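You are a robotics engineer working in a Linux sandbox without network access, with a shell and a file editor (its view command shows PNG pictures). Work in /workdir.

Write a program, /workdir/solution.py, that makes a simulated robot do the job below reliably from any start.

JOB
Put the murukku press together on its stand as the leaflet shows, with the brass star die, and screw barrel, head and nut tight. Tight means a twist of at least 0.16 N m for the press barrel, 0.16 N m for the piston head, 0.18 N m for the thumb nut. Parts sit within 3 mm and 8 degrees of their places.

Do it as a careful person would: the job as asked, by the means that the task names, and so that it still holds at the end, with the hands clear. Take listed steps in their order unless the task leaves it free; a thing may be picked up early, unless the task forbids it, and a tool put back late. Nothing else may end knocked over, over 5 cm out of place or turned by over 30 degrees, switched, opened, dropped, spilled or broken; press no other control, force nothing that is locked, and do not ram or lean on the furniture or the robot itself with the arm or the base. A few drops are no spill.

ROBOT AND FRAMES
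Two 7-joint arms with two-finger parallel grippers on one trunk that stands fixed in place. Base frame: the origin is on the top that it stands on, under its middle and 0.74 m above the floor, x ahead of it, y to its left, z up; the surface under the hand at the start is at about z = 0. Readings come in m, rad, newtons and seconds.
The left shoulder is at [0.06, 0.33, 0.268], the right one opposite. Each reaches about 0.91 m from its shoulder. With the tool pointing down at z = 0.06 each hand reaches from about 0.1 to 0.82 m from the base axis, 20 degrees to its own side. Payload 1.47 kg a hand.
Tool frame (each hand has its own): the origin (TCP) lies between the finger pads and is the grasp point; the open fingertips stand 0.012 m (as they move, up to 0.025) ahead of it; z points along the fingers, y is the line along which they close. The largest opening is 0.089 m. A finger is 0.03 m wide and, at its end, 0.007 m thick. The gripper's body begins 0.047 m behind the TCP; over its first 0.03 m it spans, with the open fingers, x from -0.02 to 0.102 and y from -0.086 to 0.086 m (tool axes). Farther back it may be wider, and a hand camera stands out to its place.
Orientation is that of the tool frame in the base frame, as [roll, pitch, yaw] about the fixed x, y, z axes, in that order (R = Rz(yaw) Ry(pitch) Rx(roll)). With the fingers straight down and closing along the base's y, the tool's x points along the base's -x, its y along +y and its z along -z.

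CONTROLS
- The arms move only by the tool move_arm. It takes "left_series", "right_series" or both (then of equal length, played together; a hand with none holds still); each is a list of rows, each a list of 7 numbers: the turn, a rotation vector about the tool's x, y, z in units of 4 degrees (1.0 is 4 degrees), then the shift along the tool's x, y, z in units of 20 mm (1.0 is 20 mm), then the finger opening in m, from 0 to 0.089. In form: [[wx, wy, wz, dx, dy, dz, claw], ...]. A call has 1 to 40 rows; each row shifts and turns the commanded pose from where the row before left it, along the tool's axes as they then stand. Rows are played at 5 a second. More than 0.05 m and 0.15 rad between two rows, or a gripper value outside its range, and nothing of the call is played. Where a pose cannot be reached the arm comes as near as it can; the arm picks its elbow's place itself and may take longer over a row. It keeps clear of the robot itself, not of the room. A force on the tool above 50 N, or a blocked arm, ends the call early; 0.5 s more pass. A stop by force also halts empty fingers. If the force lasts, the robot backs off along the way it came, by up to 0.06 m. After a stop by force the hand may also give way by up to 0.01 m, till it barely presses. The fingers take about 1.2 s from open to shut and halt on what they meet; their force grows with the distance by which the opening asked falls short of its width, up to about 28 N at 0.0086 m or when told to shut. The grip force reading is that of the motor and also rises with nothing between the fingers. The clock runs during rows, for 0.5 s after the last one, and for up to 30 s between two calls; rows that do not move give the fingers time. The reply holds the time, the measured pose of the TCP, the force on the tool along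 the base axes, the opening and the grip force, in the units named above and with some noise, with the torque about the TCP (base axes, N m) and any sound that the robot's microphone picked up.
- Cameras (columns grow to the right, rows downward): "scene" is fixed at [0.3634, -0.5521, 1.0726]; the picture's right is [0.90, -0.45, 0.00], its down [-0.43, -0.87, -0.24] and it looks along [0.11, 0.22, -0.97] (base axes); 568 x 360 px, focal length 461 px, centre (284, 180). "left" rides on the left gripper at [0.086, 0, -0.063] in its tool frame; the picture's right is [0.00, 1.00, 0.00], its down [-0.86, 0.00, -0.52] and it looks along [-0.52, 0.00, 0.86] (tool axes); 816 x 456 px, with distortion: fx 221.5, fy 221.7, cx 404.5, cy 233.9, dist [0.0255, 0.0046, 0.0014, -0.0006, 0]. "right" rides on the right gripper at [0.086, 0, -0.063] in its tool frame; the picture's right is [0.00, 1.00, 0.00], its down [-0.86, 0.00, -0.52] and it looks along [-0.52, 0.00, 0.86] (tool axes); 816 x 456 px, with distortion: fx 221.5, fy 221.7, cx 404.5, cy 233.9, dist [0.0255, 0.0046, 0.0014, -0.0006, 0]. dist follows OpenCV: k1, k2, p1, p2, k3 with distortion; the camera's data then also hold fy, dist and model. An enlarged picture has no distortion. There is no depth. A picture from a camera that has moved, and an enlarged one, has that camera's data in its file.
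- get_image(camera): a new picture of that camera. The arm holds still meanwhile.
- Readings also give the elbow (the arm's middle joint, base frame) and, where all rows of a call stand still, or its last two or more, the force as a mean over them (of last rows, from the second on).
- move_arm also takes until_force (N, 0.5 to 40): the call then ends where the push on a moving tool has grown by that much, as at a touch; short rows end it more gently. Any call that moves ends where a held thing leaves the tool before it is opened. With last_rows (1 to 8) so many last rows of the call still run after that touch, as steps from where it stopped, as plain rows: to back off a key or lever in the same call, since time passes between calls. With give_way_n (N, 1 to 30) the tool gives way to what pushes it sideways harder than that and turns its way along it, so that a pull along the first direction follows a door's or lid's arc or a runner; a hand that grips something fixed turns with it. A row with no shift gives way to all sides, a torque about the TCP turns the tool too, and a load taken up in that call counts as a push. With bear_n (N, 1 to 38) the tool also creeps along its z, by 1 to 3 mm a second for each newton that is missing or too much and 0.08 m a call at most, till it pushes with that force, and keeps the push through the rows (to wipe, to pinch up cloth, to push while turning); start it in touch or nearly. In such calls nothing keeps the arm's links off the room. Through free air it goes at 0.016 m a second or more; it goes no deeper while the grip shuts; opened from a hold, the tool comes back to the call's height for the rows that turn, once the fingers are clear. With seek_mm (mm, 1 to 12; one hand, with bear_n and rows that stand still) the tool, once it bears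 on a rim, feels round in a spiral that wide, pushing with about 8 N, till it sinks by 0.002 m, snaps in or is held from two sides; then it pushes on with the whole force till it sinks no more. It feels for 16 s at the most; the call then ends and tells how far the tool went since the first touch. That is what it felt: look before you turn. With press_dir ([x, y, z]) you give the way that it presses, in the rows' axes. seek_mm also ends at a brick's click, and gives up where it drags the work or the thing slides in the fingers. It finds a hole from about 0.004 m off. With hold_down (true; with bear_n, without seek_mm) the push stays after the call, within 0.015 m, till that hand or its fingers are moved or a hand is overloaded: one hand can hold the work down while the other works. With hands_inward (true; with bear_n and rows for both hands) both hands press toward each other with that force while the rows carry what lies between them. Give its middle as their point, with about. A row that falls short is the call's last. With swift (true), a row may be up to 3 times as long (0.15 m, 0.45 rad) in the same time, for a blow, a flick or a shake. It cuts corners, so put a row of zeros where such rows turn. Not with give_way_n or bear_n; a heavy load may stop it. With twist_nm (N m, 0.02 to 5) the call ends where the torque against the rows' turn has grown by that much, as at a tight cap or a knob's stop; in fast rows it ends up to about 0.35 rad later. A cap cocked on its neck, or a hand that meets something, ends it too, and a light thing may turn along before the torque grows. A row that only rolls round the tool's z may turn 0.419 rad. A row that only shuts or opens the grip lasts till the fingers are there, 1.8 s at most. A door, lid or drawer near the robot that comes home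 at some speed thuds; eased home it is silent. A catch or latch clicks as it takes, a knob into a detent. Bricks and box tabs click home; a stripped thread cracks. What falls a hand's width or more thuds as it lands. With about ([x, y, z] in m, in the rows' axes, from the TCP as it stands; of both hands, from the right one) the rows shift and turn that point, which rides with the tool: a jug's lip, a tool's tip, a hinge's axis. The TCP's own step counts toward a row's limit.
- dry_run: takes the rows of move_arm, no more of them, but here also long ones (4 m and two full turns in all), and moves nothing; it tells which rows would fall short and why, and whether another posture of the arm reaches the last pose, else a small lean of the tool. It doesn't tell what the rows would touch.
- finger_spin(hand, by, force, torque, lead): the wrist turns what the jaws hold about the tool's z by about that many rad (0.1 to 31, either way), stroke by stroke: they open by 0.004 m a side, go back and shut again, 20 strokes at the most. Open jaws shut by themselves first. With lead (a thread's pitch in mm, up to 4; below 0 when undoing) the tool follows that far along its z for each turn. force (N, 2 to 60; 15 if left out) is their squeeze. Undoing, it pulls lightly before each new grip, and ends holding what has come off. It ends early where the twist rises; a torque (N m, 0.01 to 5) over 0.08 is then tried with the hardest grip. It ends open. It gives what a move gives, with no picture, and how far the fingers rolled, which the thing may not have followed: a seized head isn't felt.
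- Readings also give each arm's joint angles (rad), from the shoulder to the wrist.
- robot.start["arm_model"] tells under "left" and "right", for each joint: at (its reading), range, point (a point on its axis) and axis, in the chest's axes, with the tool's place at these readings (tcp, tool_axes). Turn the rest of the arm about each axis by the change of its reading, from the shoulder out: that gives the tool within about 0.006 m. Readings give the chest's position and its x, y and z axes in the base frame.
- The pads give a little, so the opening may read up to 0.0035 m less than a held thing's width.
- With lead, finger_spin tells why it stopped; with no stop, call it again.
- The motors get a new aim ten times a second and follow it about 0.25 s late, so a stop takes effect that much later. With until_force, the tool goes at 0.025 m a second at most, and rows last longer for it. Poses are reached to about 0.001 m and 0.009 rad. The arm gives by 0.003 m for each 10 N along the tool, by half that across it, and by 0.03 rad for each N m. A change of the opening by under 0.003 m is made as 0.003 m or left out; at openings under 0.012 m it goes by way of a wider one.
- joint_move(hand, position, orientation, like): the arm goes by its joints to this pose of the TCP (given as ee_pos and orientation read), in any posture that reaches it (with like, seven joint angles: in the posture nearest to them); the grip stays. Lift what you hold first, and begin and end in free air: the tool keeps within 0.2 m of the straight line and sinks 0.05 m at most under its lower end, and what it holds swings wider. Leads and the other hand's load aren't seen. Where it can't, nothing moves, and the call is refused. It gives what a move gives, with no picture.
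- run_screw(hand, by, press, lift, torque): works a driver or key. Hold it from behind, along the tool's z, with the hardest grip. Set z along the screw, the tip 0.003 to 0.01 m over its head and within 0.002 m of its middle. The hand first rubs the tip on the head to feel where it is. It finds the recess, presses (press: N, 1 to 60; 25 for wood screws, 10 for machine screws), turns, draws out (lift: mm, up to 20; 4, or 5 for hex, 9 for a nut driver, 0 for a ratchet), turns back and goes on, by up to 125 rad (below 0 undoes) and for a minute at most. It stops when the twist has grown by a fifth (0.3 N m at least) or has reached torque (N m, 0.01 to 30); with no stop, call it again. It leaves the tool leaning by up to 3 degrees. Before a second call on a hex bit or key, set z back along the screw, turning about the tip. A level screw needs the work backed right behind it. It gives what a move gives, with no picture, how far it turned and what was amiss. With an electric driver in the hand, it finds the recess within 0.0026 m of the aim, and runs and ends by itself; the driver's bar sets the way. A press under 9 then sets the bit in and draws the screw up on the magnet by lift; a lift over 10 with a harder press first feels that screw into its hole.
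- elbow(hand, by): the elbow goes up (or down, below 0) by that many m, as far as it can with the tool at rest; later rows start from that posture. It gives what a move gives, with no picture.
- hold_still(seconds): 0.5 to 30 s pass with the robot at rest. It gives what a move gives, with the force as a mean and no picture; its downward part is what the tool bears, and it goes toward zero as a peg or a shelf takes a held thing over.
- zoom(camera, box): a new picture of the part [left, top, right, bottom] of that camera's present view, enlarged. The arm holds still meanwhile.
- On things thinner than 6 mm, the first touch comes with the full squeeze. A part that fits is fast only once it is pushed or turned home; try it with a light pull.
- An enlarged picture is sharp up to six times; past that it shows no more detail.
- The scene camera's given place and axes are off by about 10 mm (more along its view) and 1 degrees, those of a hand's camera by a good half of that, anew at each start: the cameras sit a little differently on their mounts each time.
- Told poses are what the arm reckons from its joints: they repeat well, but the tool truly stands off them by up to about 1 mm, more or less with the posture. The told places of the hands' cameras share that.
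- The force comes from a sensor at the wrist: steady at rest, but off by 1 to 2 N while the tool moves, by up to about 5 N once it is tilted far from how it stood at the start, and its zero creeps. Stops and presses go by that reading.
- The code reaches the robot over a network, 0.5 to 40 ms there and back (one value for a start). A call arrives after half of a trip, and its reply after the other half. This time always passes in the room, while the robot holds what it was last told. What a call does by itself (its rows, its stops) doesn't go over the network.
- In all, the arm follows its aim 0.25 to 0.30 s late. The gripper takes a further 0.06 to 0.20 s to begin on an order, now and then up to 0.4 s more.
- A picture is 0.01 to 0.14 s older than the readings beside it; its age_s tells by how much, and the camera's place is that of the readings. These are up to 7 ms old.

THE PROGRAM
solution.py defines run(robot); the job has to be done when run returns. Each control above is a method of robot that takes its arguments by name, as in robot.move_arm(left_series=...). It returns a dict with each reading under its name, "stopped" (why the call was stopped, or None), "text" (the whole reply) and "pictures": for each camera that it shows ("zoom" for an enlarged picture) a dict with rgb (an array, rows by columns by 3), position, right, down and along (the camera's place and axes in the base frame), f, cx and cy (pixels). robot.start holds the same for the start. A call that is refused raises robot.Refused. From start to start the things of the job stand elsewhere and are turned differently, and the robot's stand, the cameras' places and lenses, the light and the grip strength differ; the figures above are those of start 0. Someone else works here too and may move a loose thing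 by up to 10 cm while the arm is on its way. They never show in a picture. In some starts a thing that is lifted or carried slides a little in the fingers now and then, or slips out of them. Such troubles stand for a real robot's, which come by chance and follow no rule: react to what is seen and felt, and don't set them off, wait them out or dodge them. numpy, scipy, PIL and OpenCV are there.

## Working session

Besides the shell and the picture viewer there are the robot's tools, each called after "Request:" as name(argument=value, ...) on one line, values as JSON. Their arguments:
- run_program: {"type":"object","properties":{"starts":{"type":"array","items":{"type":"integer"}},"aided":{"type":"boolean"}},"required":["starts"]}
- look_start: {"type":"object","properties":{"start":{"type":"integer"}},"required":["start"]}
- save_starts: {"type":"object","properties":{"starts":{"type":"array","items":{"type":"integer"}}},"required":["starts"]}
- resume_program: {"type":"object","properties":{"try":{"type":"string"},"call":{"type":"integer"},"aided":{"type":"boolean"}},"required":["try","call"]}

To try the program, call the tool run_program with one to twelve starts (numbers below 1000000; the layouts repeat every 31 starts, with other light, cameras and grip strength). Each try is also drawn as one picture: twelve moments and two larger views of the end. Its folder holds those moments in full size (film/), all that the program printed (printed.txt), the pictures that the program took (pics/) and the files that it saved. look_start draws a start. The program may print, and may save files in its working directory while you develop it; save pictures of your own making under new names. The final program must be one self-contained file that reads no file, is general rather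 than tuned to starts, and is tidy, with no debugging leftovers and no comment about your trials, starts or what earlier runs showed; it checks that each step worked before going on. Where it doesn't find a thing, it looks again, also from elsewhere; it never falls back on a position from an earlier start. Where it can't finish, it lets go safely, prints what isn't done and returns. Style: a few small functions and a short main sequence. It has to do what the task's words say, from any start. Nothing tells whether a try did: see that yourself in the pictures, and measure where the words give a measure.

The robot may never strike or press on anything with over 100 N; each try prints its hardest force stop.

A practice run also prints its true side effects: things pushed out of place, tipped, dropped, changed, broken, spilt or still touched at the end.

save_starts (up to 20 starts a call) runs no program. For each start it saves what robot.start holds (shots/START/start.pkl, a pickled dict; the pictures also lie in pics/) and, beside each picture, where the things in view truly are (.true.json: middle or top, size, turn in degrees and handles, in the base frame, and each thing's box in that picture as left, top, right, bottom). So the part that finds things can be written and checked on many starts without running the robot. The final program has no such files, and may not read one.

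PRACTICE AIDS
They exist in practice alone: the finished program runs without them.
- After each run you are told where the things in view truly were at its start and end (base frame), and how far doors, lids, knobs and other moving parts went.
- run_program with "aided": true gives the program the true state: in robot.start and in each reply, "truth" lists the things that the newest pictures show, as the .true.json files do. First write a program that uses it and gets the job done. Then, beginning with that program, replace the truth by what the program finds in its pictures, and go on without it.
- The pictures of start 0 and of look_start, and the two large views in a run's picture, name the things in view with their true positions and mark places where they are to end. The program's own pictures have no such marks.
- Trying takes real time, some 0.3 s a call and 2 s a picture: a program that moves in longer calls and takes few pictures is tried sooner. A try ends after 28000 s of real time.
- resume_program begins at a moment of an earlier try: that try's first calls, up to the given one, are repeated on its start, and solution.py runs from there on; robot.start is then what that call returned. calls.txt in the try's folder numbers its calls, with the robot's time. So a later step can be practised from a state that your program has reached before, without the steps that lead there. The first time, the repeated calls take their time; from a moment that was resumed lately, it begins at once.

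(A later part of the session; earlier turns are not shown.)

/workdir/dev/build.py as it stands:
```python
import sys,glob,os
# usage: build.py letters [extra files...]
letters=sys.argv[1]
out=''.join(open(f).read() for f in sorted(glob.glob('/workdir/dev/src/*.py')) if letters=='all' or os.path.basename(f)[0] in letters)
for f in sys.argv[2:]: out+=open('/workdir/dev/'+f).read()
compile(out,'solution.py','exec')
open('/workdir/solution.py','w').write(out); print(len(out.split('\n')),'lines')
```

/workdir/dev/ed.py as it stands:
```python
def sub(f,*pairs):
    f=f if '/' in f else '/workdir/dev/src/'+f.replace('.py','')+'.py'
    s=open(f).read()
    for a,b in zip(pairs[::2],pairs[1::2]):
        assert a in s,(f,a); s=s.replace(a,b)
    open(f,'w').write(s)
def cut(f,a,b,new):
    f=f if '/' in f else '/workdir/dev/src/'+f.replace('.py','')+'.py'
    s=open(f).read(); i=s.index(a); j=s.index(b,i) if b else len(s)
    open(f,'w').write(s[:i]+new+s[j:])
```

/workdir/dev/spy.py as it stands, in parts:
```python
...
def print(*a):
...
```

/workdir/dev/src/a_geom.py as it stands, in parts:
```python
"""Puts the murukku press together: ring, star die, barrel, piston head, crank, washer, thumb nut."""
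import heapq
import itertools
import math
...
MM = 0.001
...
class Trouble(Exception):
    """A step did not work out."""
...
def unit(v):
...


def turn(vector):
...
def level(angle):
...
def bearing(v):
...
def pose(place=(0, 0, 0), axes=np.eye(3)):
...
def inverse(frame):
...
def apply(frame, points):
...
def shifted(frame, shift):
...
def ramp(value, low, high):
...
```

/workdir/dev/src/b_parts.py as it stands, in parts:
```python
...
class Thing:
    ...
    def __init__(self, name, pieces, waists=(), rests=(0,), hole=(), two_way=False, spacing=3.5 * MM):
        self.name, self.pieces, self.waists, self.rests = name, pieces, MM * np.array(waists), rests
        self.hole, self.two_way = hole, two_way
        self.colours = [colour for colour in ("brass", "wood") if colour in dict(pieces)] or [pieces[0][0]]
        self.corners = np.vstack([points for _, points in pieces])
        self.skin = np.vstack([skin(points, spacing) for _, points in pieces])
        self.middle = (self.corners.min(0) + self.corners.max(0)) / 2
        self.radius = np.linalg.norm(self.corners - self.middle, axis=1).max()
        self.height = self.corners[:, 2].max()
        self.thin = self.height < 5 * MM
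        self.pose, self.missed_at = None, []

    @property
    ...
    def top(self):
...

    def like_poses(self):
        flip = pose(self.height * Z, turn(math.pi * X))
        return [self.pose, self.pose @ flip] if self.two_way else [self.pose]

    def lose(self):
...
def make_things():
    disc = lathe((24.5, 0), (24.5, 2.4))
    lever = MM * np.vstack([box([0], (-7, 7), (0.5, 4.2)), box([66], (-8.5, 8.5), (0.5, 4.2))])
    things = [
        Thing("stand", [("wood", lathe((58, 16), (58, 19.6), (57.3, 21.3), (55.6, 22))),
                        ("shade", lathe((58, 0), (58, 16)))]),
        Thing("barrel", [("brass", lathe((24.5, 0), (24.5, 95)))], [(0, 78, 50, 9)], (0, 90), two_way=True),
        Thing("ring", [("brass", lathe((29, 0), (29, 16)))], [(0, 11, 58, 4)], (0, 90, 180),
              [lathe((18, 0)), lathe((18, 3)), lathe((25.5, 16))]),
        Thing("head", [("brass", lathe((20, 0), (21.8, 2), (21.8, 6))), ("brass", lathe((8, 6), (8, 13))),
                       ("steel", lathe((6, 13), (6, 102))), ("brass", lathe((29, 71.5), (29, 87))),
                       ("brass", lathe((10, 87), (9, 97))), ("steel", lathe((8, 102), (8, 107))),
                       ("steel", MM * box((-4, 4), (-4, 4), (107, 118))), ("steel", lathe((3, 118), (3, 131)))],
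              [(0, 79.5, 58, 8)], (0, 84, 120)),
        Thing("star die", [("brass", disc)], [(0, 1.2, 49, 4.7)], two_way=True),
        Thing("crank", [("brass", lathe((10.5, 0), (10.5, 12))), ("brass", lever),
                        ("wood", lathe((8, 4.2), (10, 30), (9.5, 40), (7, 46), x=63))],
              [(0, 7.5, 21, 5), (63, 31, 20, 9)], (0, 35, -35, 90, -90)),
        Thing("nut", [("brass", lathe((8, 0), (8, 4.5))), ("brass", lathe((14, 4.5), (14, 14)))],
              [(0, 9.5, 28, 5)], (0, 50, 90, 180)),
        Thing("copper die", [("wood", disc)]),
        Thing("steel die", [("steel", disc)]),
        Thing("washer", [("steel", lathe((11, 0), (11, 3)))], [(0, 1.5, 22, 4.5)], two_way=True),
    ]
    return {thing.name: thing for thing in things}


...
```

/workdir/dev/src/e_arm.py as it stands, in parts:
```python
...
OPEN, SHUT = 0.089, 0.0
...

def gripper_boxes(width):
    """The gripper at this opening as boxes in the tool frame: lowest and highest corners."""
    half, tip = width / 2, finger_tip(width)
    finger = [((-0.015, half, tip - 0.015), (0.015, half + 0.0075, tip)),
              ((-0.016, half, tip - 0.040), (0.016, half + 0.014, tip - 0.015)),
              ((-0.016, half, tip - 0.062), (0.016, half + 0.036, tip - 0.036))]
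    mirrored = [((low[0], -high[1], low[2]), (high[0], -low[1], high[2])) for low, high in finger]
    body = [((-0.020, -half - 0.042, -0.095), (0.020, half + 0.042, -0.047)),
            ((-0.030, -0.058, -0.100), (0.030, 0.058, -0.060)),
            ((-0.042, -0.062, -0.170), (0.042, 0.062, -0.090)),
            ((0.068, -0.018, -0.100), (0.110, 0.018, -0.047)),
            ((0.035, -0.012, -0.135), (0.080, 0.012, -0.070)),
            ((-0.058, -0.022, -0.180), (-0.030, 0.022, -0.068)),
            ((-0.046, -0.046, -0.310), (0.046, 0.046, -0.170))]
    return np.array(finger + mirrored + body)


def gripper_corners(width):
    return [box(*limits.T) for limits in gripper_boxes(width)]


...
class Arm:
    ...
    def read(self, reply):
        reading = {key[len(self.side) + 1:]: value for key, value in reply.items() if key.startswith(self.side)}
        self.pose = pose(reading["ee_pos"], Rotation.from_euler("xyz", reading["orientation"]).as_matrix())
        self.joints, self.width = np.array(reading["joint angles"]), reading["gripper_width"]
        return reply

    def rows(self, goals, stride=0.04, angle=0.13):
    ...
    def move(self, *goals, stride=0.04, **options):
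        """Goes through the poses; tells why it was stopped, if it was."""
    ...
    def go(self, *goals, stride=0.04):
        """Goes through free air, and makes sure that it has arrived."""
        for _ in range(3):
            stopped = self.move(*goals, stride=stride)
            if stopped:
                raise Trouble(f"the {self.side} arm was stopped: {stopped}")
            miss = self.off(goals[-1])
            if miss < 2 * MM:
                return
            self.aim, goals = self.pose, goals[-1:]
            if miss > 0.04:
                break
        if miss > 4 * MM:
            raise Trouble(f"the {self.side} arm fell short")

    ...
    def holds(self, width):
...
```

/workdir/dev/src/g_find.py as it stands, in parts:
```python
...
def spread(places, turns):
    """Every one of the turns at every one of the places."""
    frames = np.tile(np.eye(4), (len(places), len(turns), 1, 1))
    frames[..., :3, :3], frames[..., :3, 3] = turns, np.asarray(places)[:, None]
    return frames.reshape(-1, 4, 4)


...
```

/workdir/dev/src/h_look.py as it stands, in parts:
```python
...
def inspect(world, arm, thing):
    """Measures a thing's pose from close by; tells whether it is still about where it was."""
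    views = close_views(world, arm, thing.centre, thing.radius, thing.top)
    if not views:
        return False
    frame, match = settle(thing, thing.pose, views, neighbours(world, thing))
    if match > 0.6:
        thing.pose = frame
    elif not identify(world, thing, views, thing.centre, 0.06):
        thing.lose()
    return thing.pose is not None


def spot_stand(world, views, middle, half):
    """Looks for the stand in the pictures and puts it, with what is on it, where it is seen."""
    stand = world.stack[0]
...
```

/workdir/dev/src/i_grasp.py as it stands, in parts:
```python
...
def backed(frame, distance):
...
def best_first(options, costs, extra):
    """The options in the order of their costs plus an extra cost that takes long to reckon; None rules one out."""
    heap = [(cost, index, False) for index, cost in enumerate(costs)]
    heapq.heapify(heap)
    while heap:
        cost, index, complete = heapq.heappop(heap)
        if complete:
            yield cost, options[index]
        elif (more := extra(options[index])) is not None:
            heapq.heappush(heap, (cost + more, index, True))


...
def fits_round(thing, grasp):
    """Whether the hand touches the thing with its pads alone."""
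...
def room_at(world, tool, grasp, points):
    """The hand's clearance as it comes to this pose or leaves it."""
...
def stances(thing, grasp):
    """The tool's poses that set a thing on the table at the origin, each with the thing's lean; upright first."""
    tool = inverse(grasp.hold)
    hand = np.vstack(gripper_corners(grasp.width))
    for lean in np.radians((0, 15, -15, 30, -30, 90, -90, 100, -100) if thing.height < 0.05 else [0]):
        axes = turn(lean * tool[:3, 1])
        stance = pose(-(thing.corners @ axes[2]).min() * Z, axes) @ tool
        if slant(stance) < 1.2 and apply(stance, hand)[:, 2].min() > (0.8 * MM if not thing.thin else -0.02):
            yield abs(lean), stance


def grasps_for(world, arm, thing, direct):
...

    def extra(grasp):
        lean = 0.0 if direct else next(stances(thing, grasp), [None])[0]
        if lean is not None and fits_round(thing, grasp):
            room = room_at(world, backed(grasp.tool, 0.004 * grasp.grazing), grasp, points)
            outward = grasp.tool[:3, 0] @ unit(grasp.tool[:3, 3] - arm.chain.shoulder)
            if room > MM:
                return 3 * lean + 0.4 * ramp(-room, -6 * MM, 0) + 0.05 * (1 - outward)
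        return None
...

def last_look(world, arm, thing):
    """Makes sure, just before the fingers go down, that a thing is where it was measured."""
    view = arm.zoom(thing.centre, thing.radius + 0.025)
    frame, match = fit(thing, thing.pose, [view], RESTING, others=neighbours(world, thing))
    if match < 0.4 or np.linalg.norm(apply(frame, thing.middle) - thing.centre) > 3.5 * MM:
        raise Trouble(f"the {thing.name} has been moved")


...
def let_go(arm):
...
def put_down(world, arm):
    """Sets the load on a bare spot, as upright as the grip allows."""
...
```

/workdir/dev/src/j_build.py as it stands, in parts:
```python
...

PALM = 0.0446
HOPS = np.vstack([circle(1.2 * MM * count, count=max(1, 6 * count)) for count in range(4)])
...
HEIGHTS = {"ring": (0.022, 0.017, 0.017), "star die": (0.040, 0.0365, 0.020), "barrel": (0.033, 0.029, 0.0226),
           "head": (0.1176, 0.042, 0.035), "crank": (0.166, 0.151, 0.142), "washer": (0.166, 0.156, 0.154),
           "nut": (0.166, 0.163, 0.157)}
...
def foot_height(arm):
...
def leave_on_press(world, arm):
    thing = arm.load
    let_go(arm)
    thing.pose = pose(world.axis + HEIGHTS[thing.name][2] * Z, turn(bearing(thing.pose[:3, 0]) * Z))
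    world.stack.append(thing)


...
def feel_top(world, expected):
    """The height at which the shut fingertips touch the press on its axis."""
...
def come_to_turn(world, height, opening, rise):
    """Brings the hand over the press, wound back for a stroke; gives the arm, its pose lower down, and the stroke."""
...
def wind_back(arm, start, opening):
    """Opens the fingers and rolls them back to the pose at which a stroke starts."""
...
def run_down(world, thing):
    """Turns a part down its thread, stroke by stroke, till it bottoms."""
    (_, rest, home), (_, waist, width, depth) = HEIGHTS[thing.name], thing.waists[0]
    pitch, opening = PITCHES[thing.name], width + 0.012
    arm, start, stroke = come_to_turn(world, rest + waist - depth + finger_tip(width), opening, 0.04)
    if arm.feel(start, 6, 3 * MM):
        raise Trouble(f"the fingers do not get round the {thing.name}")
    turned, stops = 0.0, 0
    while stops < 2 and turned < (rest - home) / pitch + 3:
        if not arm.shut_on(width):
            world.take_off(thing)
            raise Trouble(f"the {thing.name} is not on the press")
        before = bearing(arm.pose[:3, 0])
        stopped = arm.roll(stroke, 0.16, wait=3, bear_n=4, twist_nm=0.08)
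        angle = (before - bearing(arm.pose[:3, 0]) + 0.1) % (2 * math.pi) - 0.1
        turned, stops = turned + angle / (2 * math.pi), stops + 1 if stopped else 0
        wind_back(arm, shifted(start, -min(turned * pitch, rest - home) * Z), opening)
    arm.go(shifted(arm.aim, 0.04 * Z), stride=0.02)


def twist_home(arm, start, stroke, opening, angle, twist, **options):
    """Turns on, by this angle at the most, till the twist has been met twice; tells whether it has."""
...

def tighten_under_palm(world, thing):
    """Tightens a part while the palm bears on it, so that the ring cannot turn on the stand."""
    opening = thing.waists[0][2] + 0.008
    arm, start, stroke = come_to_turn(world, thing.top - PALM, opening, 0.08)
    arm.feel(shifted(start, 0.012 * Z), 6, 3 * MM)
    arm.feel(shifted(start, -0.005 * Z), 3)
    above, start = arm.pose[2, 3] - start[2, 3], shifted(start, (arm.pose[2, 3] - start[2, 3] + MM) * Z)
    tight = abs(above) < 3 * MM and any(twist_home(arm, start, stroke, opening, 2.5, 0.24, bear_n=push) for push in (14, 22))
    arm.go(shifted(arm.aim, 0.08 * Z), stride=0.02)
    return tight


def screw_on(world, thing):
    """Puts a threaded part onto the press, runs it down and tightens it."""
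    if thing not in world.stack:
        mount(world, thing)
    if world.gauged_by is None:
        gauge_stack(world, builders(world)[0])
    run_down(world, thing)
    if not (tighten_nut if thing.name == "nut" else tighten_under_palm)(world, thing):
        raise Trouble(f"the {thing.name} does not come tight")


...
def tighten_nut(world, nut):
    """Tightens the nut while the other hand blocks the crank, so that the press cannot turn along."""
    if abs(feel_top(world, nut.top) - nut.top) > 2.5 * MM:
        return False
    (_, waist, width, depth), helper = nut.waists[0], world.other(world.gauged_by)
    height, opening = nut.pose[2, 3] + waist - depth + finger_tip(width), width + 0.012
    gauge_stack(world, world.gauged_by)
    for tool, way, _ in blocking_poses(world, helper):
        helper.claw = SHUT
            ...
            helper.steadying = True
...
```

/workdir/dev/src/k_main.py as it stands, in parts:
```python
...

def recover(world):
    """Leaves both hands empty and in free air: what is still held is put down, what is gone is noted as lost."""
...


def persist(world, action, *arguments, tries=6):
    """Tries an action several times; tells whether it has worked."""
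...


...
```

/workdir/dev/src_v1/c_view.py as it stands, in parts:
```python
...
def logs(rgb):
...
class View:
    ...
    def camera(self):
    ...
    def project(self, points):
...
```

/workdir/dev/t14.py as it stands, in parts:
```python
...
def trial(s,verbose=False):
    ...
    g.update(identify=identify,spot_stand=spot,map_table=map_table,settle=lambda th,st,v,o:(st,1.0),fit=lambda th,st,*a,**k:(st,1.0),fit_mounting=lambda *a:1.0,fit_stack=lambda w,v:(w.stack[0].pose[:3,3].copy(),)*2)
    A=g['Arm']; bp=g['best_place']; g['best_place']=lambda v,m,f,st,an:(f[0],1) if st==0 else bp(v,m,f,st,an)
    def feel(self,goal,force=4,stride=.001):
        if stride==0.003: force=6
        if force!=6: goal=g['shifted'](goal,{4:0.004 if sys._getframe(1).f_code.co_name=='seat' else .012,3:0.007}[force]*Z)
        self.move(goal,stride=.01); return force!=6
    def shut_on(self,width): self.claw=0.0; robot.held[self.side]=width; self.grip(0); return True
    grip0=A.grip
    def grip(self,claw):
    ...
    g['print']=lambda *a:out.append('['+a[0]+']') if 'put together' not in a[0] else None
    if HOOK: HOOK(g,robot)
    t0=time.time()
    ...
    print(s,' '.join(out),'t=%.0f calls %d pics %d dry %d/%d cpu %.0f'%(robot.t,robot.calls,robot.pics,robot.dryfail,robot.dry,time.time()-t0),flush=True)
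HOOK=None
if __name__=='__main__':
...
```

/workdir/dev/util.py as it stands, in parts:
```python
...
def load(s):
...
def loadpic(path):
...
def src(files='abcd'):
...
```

```bash
cd /workdir; python - <<'E'
import sys; sys.path.insert(0,'dev')
from ed import *
sub('a_geom','import heapq\n','import contextlib\nimport heapq\n')
sub('b_parts','''[(0, 78, 50, 9)], (0, 90), two_way=True),''','''[(0, z, 50, 9) for z in (78, 47, 17)], (0, 90)),''',
'''        self.pose, self.missed_at = None, []
''','''        self.pose, self.missed_at, self.turns = None, [], 0.0
''',
'''    def like_poses(self):
        flip = pose(self.height * Z, turn(math.pi * X))
        return [self.pose, self.pose @ flip] if self.two_way else [self.pose]
''','''    def flipped(self):
        return self.pose @ pose(self.height * Z, turn(math.pi * X))

    def like_poses(self):
        return [self.pose, self.flipped()] if self.two_way else [self.pose]
''')
sub('e_arm','''        self.joints, self.width = np.array(reading["joint angles"]), reading["gripper_width"]
''','''        self.joints, self.width = np.array(reading["joint angles"]), reading["gripper_width"]
        self.force = np.linalg.norm(reading["ft_force"])
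''','''            if miss > 0.04:
                break
''','''            if self.force > 9:
                raise Trouble(f"the {self.side} arm has met something")
            if miss > 0.04:
                break
''')
s=open('dev/src/g_find.py').read().rstrip('\n')
open('dev/src/g_find.py','w').write(s+'''


def plain_band(along, roughness):
    """The distance between the thread and the groove at the barrel's end from which the places along it count."""
    capped = np.minimum(roughness, np.percentile(roughness[(along > MM) & (along < 8 * MM)], 70))
    falling = np.convolve(capped, np.repeat((-1, 1), 11), "same")
    thread = along[np.argmax(np.where(np.abs(along - 8.5 * MM) < 3 * MM, falling, -9))]
    groove = np.where(np.abs(along - thread - 12.5 * MM) < 2.5 * MM, ndimage.gaussian_filter1d(roughness, 2.5), -9)
    return along[np.argmax(groove)] - thread


def ends_mistaken(barrel, views):
    """Whether a lying barrel points the other way: its plain band is 11 mm wide at the foot, and 13 at the top."""
    along, lead = np.arange(-25, 501) * 0.2 * MM, 0.0
    for view in views:
        facing = bearing(apply(inverse(barrel.pose), view.camera[:3, 3]))
        strip = [0.025 * level(facing + angle) + along[:, None] * Z for angle in np.linspace(-0.9, 0.9, 40)]
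        pixels = view.project(apply(barrel.pose, strip))[0].astype(np.float32)
        light = logs(cv2.remap(view.rgb, pixels, None, cv2.INTER_LINEAR))[..., 1]
        roughness = np.abs(np.gradient(light, axis=1)).mean(0)
        lead += plain_band(along, roughness) - plain_band(along, roughness[::-1])
    return lead > 0
''')
sub('h_look','''        thing.lose()
    return thing.pose is not None
''','''        thing.lose()
        return False
    if thing.name == "barrel" and abs(thing.pose[2, 2]) < 0.5 and ends_mistaken(thing, views):
        thing.pose = thing.flipped()
    return True
''')
sub('i_grasp','''(0, 15, -15, 30, -30, 90, -90, 100, -100) if thing.height < 0.05 else [0]''','''(0, 15, -15, 30, -30, 90, -90, 100, -100) if thing.height < 0.05 else (0, 90, -90)''')
sub('j_build','PALM = 0.0446','PALM = 0.047',
'''    thing.pose = pose(world.axis + HEIGHTS[thing.name][2] * Z, turn(bearing(thing.pose[:3, 0]) * Z))
''','''    thing.pose = pose(world.axis + HEIGHTS[thing.name][2] * Z, turn(bearing(thing.pose[:3, 0]) * Z))
    thing.turns = 0.0
''',
'''    turned, stops = 0.0, 0
    while stops < 2 and turned < (rest - home) / pitch + 3:
''','''    stops, most = 0, thing.turns + (rest - home) / pitch + 3
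    while stops < 2 and thing.turns < most:
''','''        turned, stops = turned + angle / (2 * math.pi), stops + 1 if stopped else 0
        wind_back(arm, shifted(start, -min(turned * pitch, rest - home) * Z), opening)
''','''        thing.turns, stops = thing.turns + angle / (2 * math.pi), stops + 1 if stopped else 0
        wind_back(arm, shifted(start, -min(thing.turns * pitch, rest - home) * Z), opening)
''')
cut('j_build','def tighten_under_palm','def screw_on','''def check_thread(world, thing, top):
    """Makes sure that a part is all the way down, and that it was its thread that took it there."""
    if top > thing.top + 2.5 * MM:
        raise Trouble(f"the {thing.name} does not run down its thread")
    if thing.turns < 1.5:
        world.stack.remove(thing)
        if thing.name == "barrel":
            thing.pose = thing.flipped()
        raise Trouble(f"the thread of the {thing.name} has not taken")


def tighten_under_palm(world, thing):
    """Tightens a part while the palm bears on it, so that the ring cannot turn on the stand."""
    opening = thing.waists[0][2] + 0.008
    arm, start, stroke = come_to_turn(world, thing.top - PALM, opening, 0.08)
    arm.feel(shifted(start, 0.012 * Z), 6, 3 * MM)
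    arm.feel(shifted(start, -0.005 * Z), 3)
    start = shifted(start, (arm.pose[2, 3] - start[2, 3] + MM) * Z)
    try:
        check_thread(world, thing, arm.pose[2, 3] + PALM)
        return any(twist_home(arm, start, stroke, opening, 2.5, 0.24, bear_n=push) for push in (14, 22))
    finally:
        arm.grip(opening)
        arm.go(shifted(arm.aim, 0.08 * Z), stride=0.02)


''')
sub('j_build','''    if abs(feel_top(world, nut.top) - nut.top) > 2.5 * MM:
        return False
''','''    check_thread(world, nut, feel_top(world, nut.top))
''')
cut('k_main','def recover','def persist','''def empty_hand(world, arm):
    """Puts the load down on a bare spot; what is gone or badly held is let down where it is and noted as lost."""
    thing = arm.load
    arm.grip(SHUT)
    thing.pose = arm.pose @ arm.grasp.hold
    with contextlib.suppress(Trouble):
        if arm.holds(arm.grasp.width):
            if np.linalg.norm((thing.pose[:3, 3] - world.axis)[:2]) < 0.02:
                arm.go(shifted(arm.aim, (HEIGHTS[thing.name][0] + 0.02 - foot_height(arm)) * Z), stride=0.01)
            put_down(world, arm)
    if arm.load:
        arm.aim = arm.pose
        if arm.width > 3 * MM:
            arm.move(shifted(arm.aim, -arm.aim[2, 3] * Z), stride=2 * MM, until_force=3)
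        let_go(arm)
        thing.lose()


def recover(world):
    """Leaves both hands empty and in free air."""
    for arm in world.arms:
        arm.aim = arm.pose
        if arm.load:
            empty_hand(world, arm)
        elif not arm.waiting:
            arm.grip(min(OPEN, arm.width + 0.012) if arm.claw == SHUT else arm.claw)
            arm.move(backed(arm.aim, 0.05), stride=0.015)


''')
sub('k_main','tries=6','tries=12')
s=open('dev/t14.py').read()
a=s.index("    def feel(self"); b=s.index("    def shut_on")
s=s[:a]+'''    def feel(self,goal,force=4,stride=.001):
        who=sys._getframe(1).f_code.co_name
        up=0 if force==6 else {'seat':.004,'touch_rim':.008,'feel_top':.008,'drop_die':.006,'tighten_under_palm':.005,'put_down':.012,'pick':.005}.get(who,0)
        self.move(g['shifted'](goal,up*Z),stride=.01); return up>0
'''+s[b:]
s=s.replace("    A=g['Arm'];","    g['ends_mistaken']=lambda *a:False; g['check_thread']=lambda *a:None\n    A=g['Arm'];")
s=s.replace("        return f\n    def identify","        if thing.name=='barrel' and FLIP: f=f@pose(.095*Z,turn(np.pi*X))\n        return f\n    def identify").replace("HOOK=None","HOOK=None; FLIP=bool(os.environ.get('FLIP'))")
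s=s.replace("    if HOOK:","    if os.environ.get('STEPS'): g['STEPS']=g['STEPS'][:int(os.environ['STEPS'])]\n    if HOOK:")
open('dev/t14.py','w').write(s)
E
cd dev; cat > t28.py <<'E'
from util import *
g=src('abcdefg'); B=g['make_things']()['barrel']; r=[]
for run,b,m,strips,f,files in pickle.load(open('strips.pkl','rb')):
    V=[]
    for fn,cam in files:
        p=loadpic(fn); v=g['View'](p,g['Eye'](p)); v.told=cam; V.append(v)
    B.pose=f; r.append('-' if g['ends_mistaken'](B,V) else '+')
print(''.join(r))
E
python t28.py; (STEPS=0 python t14.py $(seq 0 30) > m0.txt 2>&1 &  STEPS=0 FLIP=1 python t14.py $(seq 0 30) > m1.txt 2>&1; wait); paste m0.txt m1.txt | sed 's/ t=[0-9]* calls [0-9]* pics [0-9]*//g' | cut -c1-200
```

```text
+-++----+-+--++++++-++-+--+--+-+-
Still running in the background as job /tmp/bash_jobs.1000/b40be7465fa2 (pid 6364).
```

```bash
cd /workdir/dev; paste m0.txt m1.txt | sed 's/ t=[0-9]* calls [0-9]* pics [0-9]*//g' | cut -c1-300
```

```text
0 baR*(40) dry 0/17 cpu 29	0 baR*(30) dry 0/17 cpu 88
1 baL*(38) dry 0/17 cpu 25	1 baL*(12) baL*(40) dry 0/21 cpu 112
2 baL*(33) dry 0/24 cpu 28	2 baL*(30) dry 0/24 cpu 40
3 baL*(30) dry 0/18 cpu 26	3 baL*(40) dry 0/18 cpu 20
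4 baL*(10) baL*(40) dry 0/29 cpu 130	4 baL*(40) dry 0/25 cpu 38
5 baL*(33) dry 0/24 cpu 47	5 baL*(40) dry 0/24 cpu 21
6 baL*(40) dry 0/23 cpu 24	6 baL*(33) dry 0/23 cpu 37
7 baR*(40) dry 1/19 cpu 19	7 baR*(30) dry 0/18 cpu 21
8 baL*(41) dry 0/23 cpu 31	8 baR*(29) dry 0/18 cpu 18
9 baL*(33) dry 0/24 cpu 24	9 baL*(30) dry 0/24 cpu 39
10 baL*(40) dry 0/24 cpu 26	10 baL*(40) dry 0/24 cpu 16
11 baL*(30) dry 0/17 cpu 16	11 baL*(40) dry 0/17 cpu 18
12 baL*(40) dry 0/24 cpu 26	12 baL*(30) dry 0/24 cpu 45
13 baR*(50) dry 0/25 cpu 26	13 baL*(24) dry 0/24 cpu 18
14 baL*(50) dry 0/24 cpu 38	14 baL*(30) dry 0/24 cpu 19
15 baL*(40) dry 0/25 cpu 36	15 baL*(40) dry 0/25 cpu 24
16 baR*(33) dry 7/33 cpu 33	
```

```bash
kill -- -$(cat /tmp/bash_jobs.1000/b40be7465fa2/pid); cd /workdir; python - <<'E'
import sys; sys.path.insert(0,'dev')
from ed import *
sub('a_geom','import heapq\n','import functools\nimport heapq\n')
sub('e_arm','def gripper_boxes','@functools.cache\ndef gripper_boxes','def gripper_corners','@functools.cache\ndef gripper_corners')
cut('i_grasp','    def extra(grasp):\n        lean','def last_look','''    leans = [0.0 if direct else next(stances(thing, grasp), [math.inf])[0] for grasp in grasps]

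    def extra(grasp):
        room = fits_round(thing, grasp) and room_at(world, backed(grasp.tool, 0.004 * grasp.grazing), grasp, points)
        outward = grasp.tool[:3, 0] @ unit(grasp.tool[:3, 3] - arm.chain.shoulder)
        return 0.4 * ramp(-room, -6 * MM, 0) + 0.05 * (1 - outward) if room > MM else None
    return best_first(grasps, [grasp.cost + 3 * lean for grasp, lean in zip(grasps, leans)], extra)


''')
sub('i_grasp','''for index, cost in enumerate(costs)]
''','''for index, cost in enumerate(costs) if cost < math.inf]
''')
E
cd dev; STEPS=0 python -m cProfile -s cumtime t14.py 4 2>&1 | grep -v '^$' | head -40 | cut -c1-150
```

```text
4 baL*(10) baL*(40) t=154 calls 101 pics 24 dry 0/29 cpu 45
         9683270 function calls (9666059 primitive calls) in 46.197 seconds
   Ordered by: cumulative time
   ncalls  tottime  percall  cumtime  percall filename:lineno(function)
    416/1    0.008    0.000   46.198   46.198 {built-in method builtins.exec}
        1    0.000    0.000   46.198   46.198 t14.py:1(<module>)
        1    0.000    0.000   45.879   45.879 t14.py:4(trial)
        1    0.000    0.000   45.206   45.206 k_main.py:58(run)
        4    0.002    0.001   45.084   11.271 k_main.py:40(persist)
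        1    0.000    0.000   35.910   35.910 j_build.py:87(stand_up)
        1    0.000    0.000   35.910   35.910 j_build.py:59(fetch)
        4    0.010    0.003   22.007    5.502 j_build.py:46(choose_plan)
       18    0.087    0.005   18.552    1.031 i_grasp.py:99(grasps_for)
       80    3.164    0.040   17.525    0.219 f_world.py:89(reaches)
      281    3.142    0.011   15.121    0.054 e_arm.py:59(solve)
      224    0.018    0.000   13.839    0.062 e_arm.py:82(bodies)
       12    0.013    0.001   13.819    1.152 i_grasp.py:84(reachable)
     4442    1.732    0.000   12.360    0.003 f_world.py:72(clearance)
    11694    6.944    0.001    9.354    0.001 e_arm.py:47(forward)
        8    0.004    0.001    9.155    1.144 h_look.py:32(look_round)
       32    0.005    0.000    8.790    0.275 i_grasp.py:28(best_first)
10852/10851    0.014    0.000    8.118    0.001 {built-in method builtins.next}
      273    0.012    0.000    8.097    0.030 i_grasp.py:77(room_at)
        1    0.000    0.000    8.088    8.088 h_look.py:206(survey)
      227    0.009    0.000    7.628    0.034 i_grasp.py:109(extra)
     5488    2.556    0.000    7.235    0.001 a_geom.py:126(box_distance)
   169800    6.655    0.000    6.655    0.000 {method 'reduce' of 'numpy.ufunc' objects}
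       28    0.042    0.002    6.180    0.221 h_look.py:9(viewpoints)
        2    0.000    0.000    6.087    3.044 t14.py:38(w)
        2    0.002    0.001    6.087    3.043 i_grasp.py:124(pick)
       24    0.000    0.000    5.579    0.232 f_world.py:160(try_travel)
        2    0.006    0.003    5.304    2.652 i_grasp.py:182(put_down)
       29    0.001    0.000    4.667    0.161 f_world.py:137(go_by_free_route)
      106    1.723    0.016    4.513    0.043 f_world.py:83(distances)
        4    0.000    0.000    4.420    1.105 h_look.py:90(view_station)
        4    0.000    0.000    3.596    0.899 h_look.py:71(calibrate)
    18771    0.034    0.000    3.122    0.000 {method 'max' of 'numpy.ndarray' objects}
    20778    0.970    0.000    3.096    0.000 i_grasp.py:52(all_grasps)
    18829    0.019    0.000    3.088    0.000 _methods.py:41(_amax)
   201523    1.047    0.000    2.951    0.000 _linalg.py:2623(norm)
```

```bash
cd /workdir; python dev/build.py all spy.py x5.py
```

```text
1966 lines
```

Request:
run_program(starts=[0,18,13,1,4,6,11,8], aided=true)

```text
start 0: the program ran to its end; ended at 2004 s after 1062 calls; force stops 0; side effects: none; picture: runs/032_start0/film.png
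truly, at the start (base frame, m): press stand middle [0.472, -0.208, 0.011], turned -84.0 degrees; die ring middle [0.36, -0.04, 0.02], turned -50.0 degrees; star die middle [0.232, -0.073, 0.022], turned -30.0 degrees; crank middle [0.739, -0.366, 0.035], turned -178.0 degrees; washer middle [0.69, -0.493, 0.023], turned -45.0 degrees; press barrel middle [0.219, 0.06, 0.037], turned 29.0 degrees; piston head middle [0.618, -0.278, 0.03], turned 85.0 degrees; thumb nut middle [0.844, -0.463, 0.007], turned -20.0 degrees; murukku press leaflet middle [0.624, -0.035, 0.133], turned -42.0 degrees; ribbon die middle [0.302, -0.113, 0.022], turned -30.0 degrees; die board middle [0.257, -0.03, 0.011], turned -30.0 degrees; crank board middle [0.686, -0.411, 0.011], turned -45.0 degrees; sev die middle [0.162, -0.034, 0.022], turned -30.0 degrees
truly, at the end (base frame, m): press stand middle [0.472, -0.207, 0.011], turned -89.0 degrees; die ring middle [0.471, -0.207, 0.025], turned 82.0 degrees; crank middle [0.452, -0.181, 0.165], turned 127.0 degrees; washer middle [0.471, -0.208, 0.155], turned 47.0 degrees; press barrel middle [0.471, -0.207, 0.07], turned -11.0 degrees; piston head middle [0.471, -0.207, 0.1], turned 40.0 degrees; thumb nut middle [0.471, -0.207, 0.164], turned 142.0 degrees
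Setback: the head does not go into its place.
Setback: the head does not go into its place.
Setback: the head does not go into its place.
Setback: the head does not go into its place.
Setback: the nut has been moved.
Setback: the fingers have missed the nut.
Setback: the fingers have missed the nut.
The press is put together and tight.

start 18: the program ran to its end; ended at 1341 s after 661 calls; force stops 0; side effects: none; picture: runs/032_start18/film.png
truly, at the start (base frame, m): press stand middle [0.296, 0.214, 0.011], turned -162.0 degrees; die ring middle [0.459, 0.483, 0.02], turned -139.0 degrees; star die middle [0.31, 0.473, 0.022], turned -91.0 degrees; crank middle [0.305, -0.053, 0.035], turned -29.0 degrees; washer middle [0.299, -0.189, 0.023], turned -95.0 degrees; press barrel middle [0.435, 0.567, 0.037], turned -159.0 degrees; piston head middle [0.44, -0.029, 0.038], turned 97.0 degrees; thumb nut middle [0.368, -0.242, 0.019], turned 13.0 degrees; die board middle [0.36, 0.473, 0.011], turned -91.0 degrees; sev die middle [0.311, 0.553, 0.022], turned -91.0 degrees; ribbon die middle [0.31, 0.393, 0.022], turned -91.0 degrees; murukku press leaflet middle [0.587, 0.158, 0.133], turned -91.0 degrees; crank board middle [0.358, -0.134, 0.011], turned -95.0 degrees
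truly, at the end (base frame, m): press stand middle [0.297, 0.213, 0.011], turned -164.0 degrees; die ring middle [0.296, 0.214, 0.025], turned 105.0 degrees; star die middle [0.296, 0.213, 0.021], turned 146.0 degrees; crank middle [0.325, 0.2, 0.165], turned -25.0 degrees; press barrel middle [0.296, 0.214, 0.07], turned 101.0 degrees; piston head middle [0.296, 0.214, 0.1], turned 66.0 degrees; thumb nut middle [0.296, 0.214, 0.164], turned -18.0 degrees
Setback: the left arm was stopped: stopped in row 4 (left hand): the held thing left the tool; the commanded pose is now the measured one.
Setback: the nut has been moved.
Setback: the fingers have missed the nut.
Setback: the stand has been moved.
Setback: the stand has been moved.
The press is put together and tight.

start 13: the program ran to its end; ended at 1643 s after 1243 calls; force stops 0; side effects: none; picture: runs/032_start13/film.png
truly, at the start (base frame, m): press stand middle [0.202, -0.045, 0.011], turned -75.0 degrees; die ring middle [0.283, 0.224, 0.02], turned -179.0 degrees; star die middle [0.215, 0.22, 0.022], turned -90.0 degrees; crank middle [0.183, -0.237, 0.035], turned 93.0 degrees; press barrel middle [0.39, 0.211, 0.033], turned -77.0 degrees; piston head middle [0.354, -0.128, 0.028], turned -150.0 degrees; thumb nut middle [0.28, -0.423, 0.019], turned -114.0 degrees; murukku press leaflet middle [0.496, -0.018, 0.133], turned -91.0 degrees; crank board middle [0.265, -0.33, 0.011], turned -90.0 degrees; ribbon die middle [0.215, 0.14, 0.022], turned -90.0 degrees
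truly, at the end (base frame, m): press stand middle [0.2, -0.043, 0.011], turned -78.0 degrees; die ring middle [0.199, -0.044, 0.025], turned 68.0 degrees; crank middle [0.211, -0.014, 0.165], turned 66.0 degrees; press barrel middle [0.199, -0.044, 0.07], turned -33.0 degrees; piston head middle [0.199, -0.044, 0.1], turned -112.0 degrees; thumb nut middle [0.199, -0.044, 0.164], turned -108.0 degrees
Setback: the barrel is out of reach.
Setback: the fingers have missed the barrel.
The press is put together and tight.

start 1: the program ran to its end; ended at 950 s after 518 calls; force stops 0; side effects: none; picture: runs/032_start1/film.png
truly, at the start (base frame, m): press stand middle [0.342, 0.236, 0.011], turned 3.0 degrees; die ring middle [0.612, 0.237, 0.02], turned -133.0 degrees; star die middle [0.583, 0.345, 0.022], turned -133.0 degrees; crank middle [0.177, 0.003, 0.035], turned -127.0 degrees; washer middle [0.127, -0.087, 0.023], turned -137.0 degrees; press barrel middle [0.721, 0.255, 0.034], turned -73.0 degrees; piston head middle [0.208, -0.097, 0.04], turned 42.0 degrees; thumb nut middle [0.119, -0.163, 0.013], turned -55.0 degrees; murukku press leaflet middle [0.569, -0.046, 0.133], turned -135.0 degrees; ribbon die middle [0.528, 0.286, 0.022], turned -133.0 degrees; crank board middle [0.209, -0.086, 0.011], turned -137.0 degrees; sev die middle [0.637, 0.404, 0.022], turned -133.0 degrees; die board middle [0.619, 0.311, 0.011], turned -133.0 degrees
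truly, at the end (base frame, m): press stand middle [0.345, 0.235, 0.011], turned 1.0 degrees; die ring middle [0.346, 0.237, 0.025], turned -178.0 degrees; star die middle [0.346, 0.237, 0.021], turned 160.0 degrees; crank middle [0.364, 0.266, 0.162], turned 59.0 degrees; washer middle [0.346, 0.237, 0.157], turned -12.0 degrees; press barrel middle [0.346, 0.237, 0.07], turned -121.0 degrees; piston head middle [0.346, 0.237, 0.1], turned 59.0 degrees; thumb nut middle [0.122, -0.165, 0.013], turned -58.0 degrees
Setback: the stand has been moved.
Setback: the left arm was stopped: stopped in row 4 (left hand): the held thing left the tool; the commanded pose is now the measured one.
Setback: the left arm fell short.
Setback: the left arm fell short.
Setback: the left arm fell short.
Setback: the left arm fell short.
Setback: the left arm fell short.
Setback: the left arm fell short.
Setback: the left arm fell short.
Setback: the left arm fell short.
Setback: the left arm fell short.
Setback: the left arm fell short.
Setback: the left arm fell short.
Setback: the left arm fell short.
Not done: nut screwed on

start 4: the program ran to its end; ended at 2697 s after 1835 calls; force stops 0; side effects: none; picture: runs/032_start4/film.png
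truly, at the start (base frame, m): press stand middle [0.188, 0.013, 0.011], turned 161.0 degrees; die ring middle [0.304, 0.222, 0.02], turned 103.0 degrees; star die middle [0.217, 0.343, 0.022], turned -94.0 degrees; crank middle [0.245, -0.198, 0.035], turned 75.0 degrees; washer middle [0.239, -0.34, 0.023], turned -91.0 degrees; press barrel middle [0.297, 0.42, 0.037], turned -82.0 degrees; piston head middle [0.317, -0.304, 0.04], turned 148.0 degrees; thumb nut middle [0.309, -0.402, 0.01], turned -40.0 degrees; murukku press leaflet middle [0.542, 0.029, 0.133], turned -93.0 degrees; crank board middle [0.295, -0.281, 0.011], turned -91.0 degrees; ribbon die middle [0.212, 0.263, 0.022], turned -94.0 degrees; die board middle [0.267, 0.339, 0.011], turned -94.0 degrees
truly, at the end (base frame, m): press stand middle [0.189, 0.013, 0.011], turned 159.0 degrees; die ring middle [0.19, 0.011, 0.025], turned 67.0 degrees; crank middle [0.199, 0.044, 0.162], turned 76.0 degrees; washer middle [0.194, 0.008, 0.164], turned -131.0 degrees; press barrel middle [0.19, 0.011, 0.07], turned 154.0 degrees; piston head middle [0.19, 0.011, 0.1], turned 166.0 degrees; thumb nut middle [0.309, -0.402, 0.01], turned -40.0 degrees
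Setback: the fingers have missed the barrel.
Setback: the left arm was stopped: stopped in row 16 (left hand): the held thing left the tool; the commanded pose is now the measured one.
Setback: the washer is out of reach.
Setback: the washer is out of reach.
Setback: the washer is out of reach.
Setback: the washer is out of reach.
Setback: the washer is nowhere in sight.
Setback: the washer is nowhere in sight.
Setback: the washer has been moved.
Setback: the washer is out of reach.
Setback: the washer is out of reach.
Setback: the washer is out of reach.
Setback: the washer is out of reach.
Not done: washer on the stud, nut screwed on

start 6: the program ran to its end; ended at 1404 s after 645 calls; force stops 0; side effects: none; picture: runs/032_start6/film.png
truly, at the start (base frame, m): press stand middle [0.485, -0.232, 0.011], turned -163.0 degrees; die ring middle [0.321, -0.028, 0.02], turned -47.0 degrees; star die middle [0.211, -0.05, 0.022], turned -47.0 degrees; crank middle [0.64, -0.312, 0.01], turned -151.0 degrees; washer middle [0.683, -0.519, 0.023], turned -58.0 degrees; press barrel middle [0.278, 0.082, 0.037], turned -95.0 degrees; piston head middle [0.697, -0.409, 0.04], turned -63.0 degrees; thumb nut middle [0.602, -0.431, 0.019], turned 111.0 degrees; murukku press leaflet middle [0.577, -0.011, 0.133], turned -46.0 degrees; ribbon die middle [0.266, -0.108, 0.022], turned -47.0 degrees; die board middle [0.247, -0.015, 0.011], turned -47.0 degrees; sev die middle [0.156, 0.008, 0.022], turned -47.0 degrees
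truly, at the end (base frame, m): press stand middle [0.486, -0.231, 0.011], turned -168.0 degrees; die ring middle [0.485, -0.232, 0.025], turned 44.0 degrees; crank middle [0.467, -0.205, 0.165], turned 124.0 degrees; washer middle [0.485, -0.233, 0.155], turned 52.0 degrees; press barrel middle [0.485, -0.232, 0.07], turned -120.0 degrees; piston head middle [0.485, -0.232, 0.1], turned 125.0 degrees; thumb nut middle [0.485, -0.232, 0.164], turned -145.0 degrees
Setback: the nut has been moved.
The press is put together and tight.

start 11: the program ran to its end; ended at 1310 s after 778 calls; force stops 1, the hardest at 50 N; side effects: none; picture: runs/032_start11/film.png
truly, at the start (base frame, m): press stand middle [0.33, 0.184, 0.011], turned 172.0 degrees; die ring middle [0.549, 0.24, 0.018], turned -77.0 degrees; star die middle [0.54, 0.403, 0.022], turned -123.0 degrees; crank middle [0.156, 0.071, 0.035], turned -3.0 degrees; washer middle [0.085, -0.071, 0.023], turned -135.0 degrees; press barrel middle [0.662, 0.366, 0.037], turned 161.0 degrees; piston head middle [0.364, 0.108, 0.028], turned 23.0 degrees; thumb nut middle [0.1, -0.181, 0.007], turned 38.0 degrees; murukku press leaflet middle [0.535, -0.017, 0.133], turned -137.0 degrees; ribbon die middle [0.497, 0.336, 0.022], turned -123.0 degrees; sev die middle [0.583, 0.471, 0.022], turned -123.0 degrees; die board middle [0.582, 0.376, 0.011], turned -123.0 degrees; crank board middle [0.166, -0.067, 0.011], turned -135.0 degrees
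truly, at the end (base frame, m): press stand middle [0.33, 0.184, 0.011], turned 172.0 degrees; die ring middle [0.33, 0.184, 0.025], turned -55.0 degrees; star die middle [0.416, 0.563, 0.001], turned -114.0 degrees; crank middle [0.156, 0.071, 0.035], turned -3.0 degrees; washer middle [0.085, -0.071, 0.023], turned -135.0 degrees; press barrel middle [0.351, 0.412, 0.048], turned -117.0 degrees; piston head middle [0.367, 0.099, 0.028], turned 1.0 degrees; thumb nut middle [0.1, -0.181, 0.007], turned 38.0 degrees
Setback: the ring sits askew in the fingers.
Setback: the ring does not go into its place.
Setback: the ring sits askew in the fingers.
Setback: the ring does not go into its place.
Setback: the left arm was stopped: stopped in row 1 (left hand): the held thing left the tool; the commanded pose is now the measured one.
Setback: the left arm was stopped: stopped in row 5 (left hand): the held thing left the tool; the commanded pose is now the measured one.
Setback: the left arm was stopped: stopped in row 5 (left hand): the held thing left the tool; the commanded pose is now the measured one.
Setback: the ring sits askew in the fingers.
Setback: the left arm was stopped: stopped in row 5 (left hand): the held thing left the tool; the commanded pose is now the measured one.
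Setback: the left arm was stopped: stopped in row 1 (left hand): the held thing left the tool; the commanded pose is now the measured one.
Setback: the left arm was stopped: stopped in row 3 (left hand): the held thing left the tool; the commanded pose is now the measured one.
Setback: the fingers have missed the star die.
Setback: the left arm was stopped: stopped in row 3 (left hand): the held thing left the tool; the commanded pose is now the measured one.
Setback: the left arm was stopped: stopped in row 3 (left hand): the held thing left the tool; the commanded pose is now the measured one.
Setback: the left arm was stopped: stopped in row 2 (left hand): the force on the tool passed its limit at 50 N (the readings are from after the stop); the commanded pose is now the measured one.
Setback: the left arm was stopped: stopped in row 3 (left hand): the held thing left the tool; the commanded pose is now the measured one.
Setback: the fingers have missed the star die.
Setback: the left arm was stopped: stopped in row 3 (left hand): the held thing left the tool; the commanded pose is now the measured one.
Setback: the fingers have missed the star die.
Setback: the fingers have missed the star die.
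Not done: star die in the ring, barrel screwed in, head screwed on, crank on the square, washer on the stud, nut screwed on

start 8: the program ran to its end; ended at 1858 s after 1022 calls; force stops 0; side effects: none; picture: runs/032_start8/film.png
truly, at the start (base frame, m): press stand middle [0.431, -0.338, 0.011], turned -15.0 degrees; die ring middle [0.201, 0.046, 0.02], turned 147.0 degrees; star die middle [0.19, -0.11, 0.022], turned -52.0 degrees; crank middle [0.834, -0.521, 0.031], turned -36.0 degrees; washer middle [0.705, -0.559, 0.023], turned -40.0 degrees; press barrel middle [0.379, -0.144, 0.034], turned -60.0 degrees; piston head middle [0.653, -0.407, 0.04], turned 29.0 degrees; thumb nut middle [0.644, -0.486, 0.019], turned 131.0 degrees; murukku press leaflet middle [0.597, -0.044, 0.133], turned -42.0 degrees; ribbon die middle [0.239, -0.173, 0.022], turned -52.0 degrees; die board middle [0.229, -0.079, 0.011], turned -52.0 degrees; sev die middle [0.14, -0.047, 0.022], turned -52.0 degrees
truly, at the end (base frame, m): press stand middle [0.433, -0.338, 0.011], turned -17.0 degrees; die ring middle [0.432, -0.337, 0.025], turned 26.0 degrees; star die middle [0.433, -0.337, 0.021], turned -167.0 degrees; crank middle [0.458, -0.359, 0.162], turned -42.0 degrees; washer middle [0.432, -0.338, 0.157], turned -22.0 degrees; press barrel middle [0.432, -0.337, 0.07], turned 57.0 degrees; piston head middle [0.432, -0.337, 0.1], turned 49.0 degrees; thumb nut middle [0.39, -0.503, 0.007], turned 76.0 degrees
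Setback: the right arm was stopped: stopped in row 1 (right hand): the held thing left the tool; the commanded pose is now the measured one.
Setback: the right arm was stopped: stopped in row 17 (right hand): the held thing left the tool; the commanded pose is now the measured one.
Setback: the right arm was stopped: stopped in row 5 (right hand): the held thing left the tool; the commanded pose is now the measured one.
Setback: the right hand cannot get over the press.
Setback: the right arm was stopped: stopped in row 3 (right hand): the held thing left the tool; the commanded pose is now the measured one.
Setback: the right arm was stopped: stopped in row 3 (right hand): the held thing left the tool; the commanded pose is now the measured one.
Setback: the right arm was stopped: stopped in row 3 (right hand): the held thing left the tool; the commanded pose is now the measured one.
Setback: the stand has been moved.
Setback: the stand has been moved.
Setback: the stand has been moved.
Setback: the stand has been moved.
Setback: the stand has been moved.
Setback: the stand has been moved.
Setback: the stand has been moved.
Setback: the stand has been moved.
Setback: the right arm was stopped: stopped in row 7 (right hand): the held thing left the tool; the commanded pose is now the measured one.
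Setback: the stand has been moved.
Setback: the stand has been moved.
Setback: the stand has been moved.
Not done: nut screwed on
```

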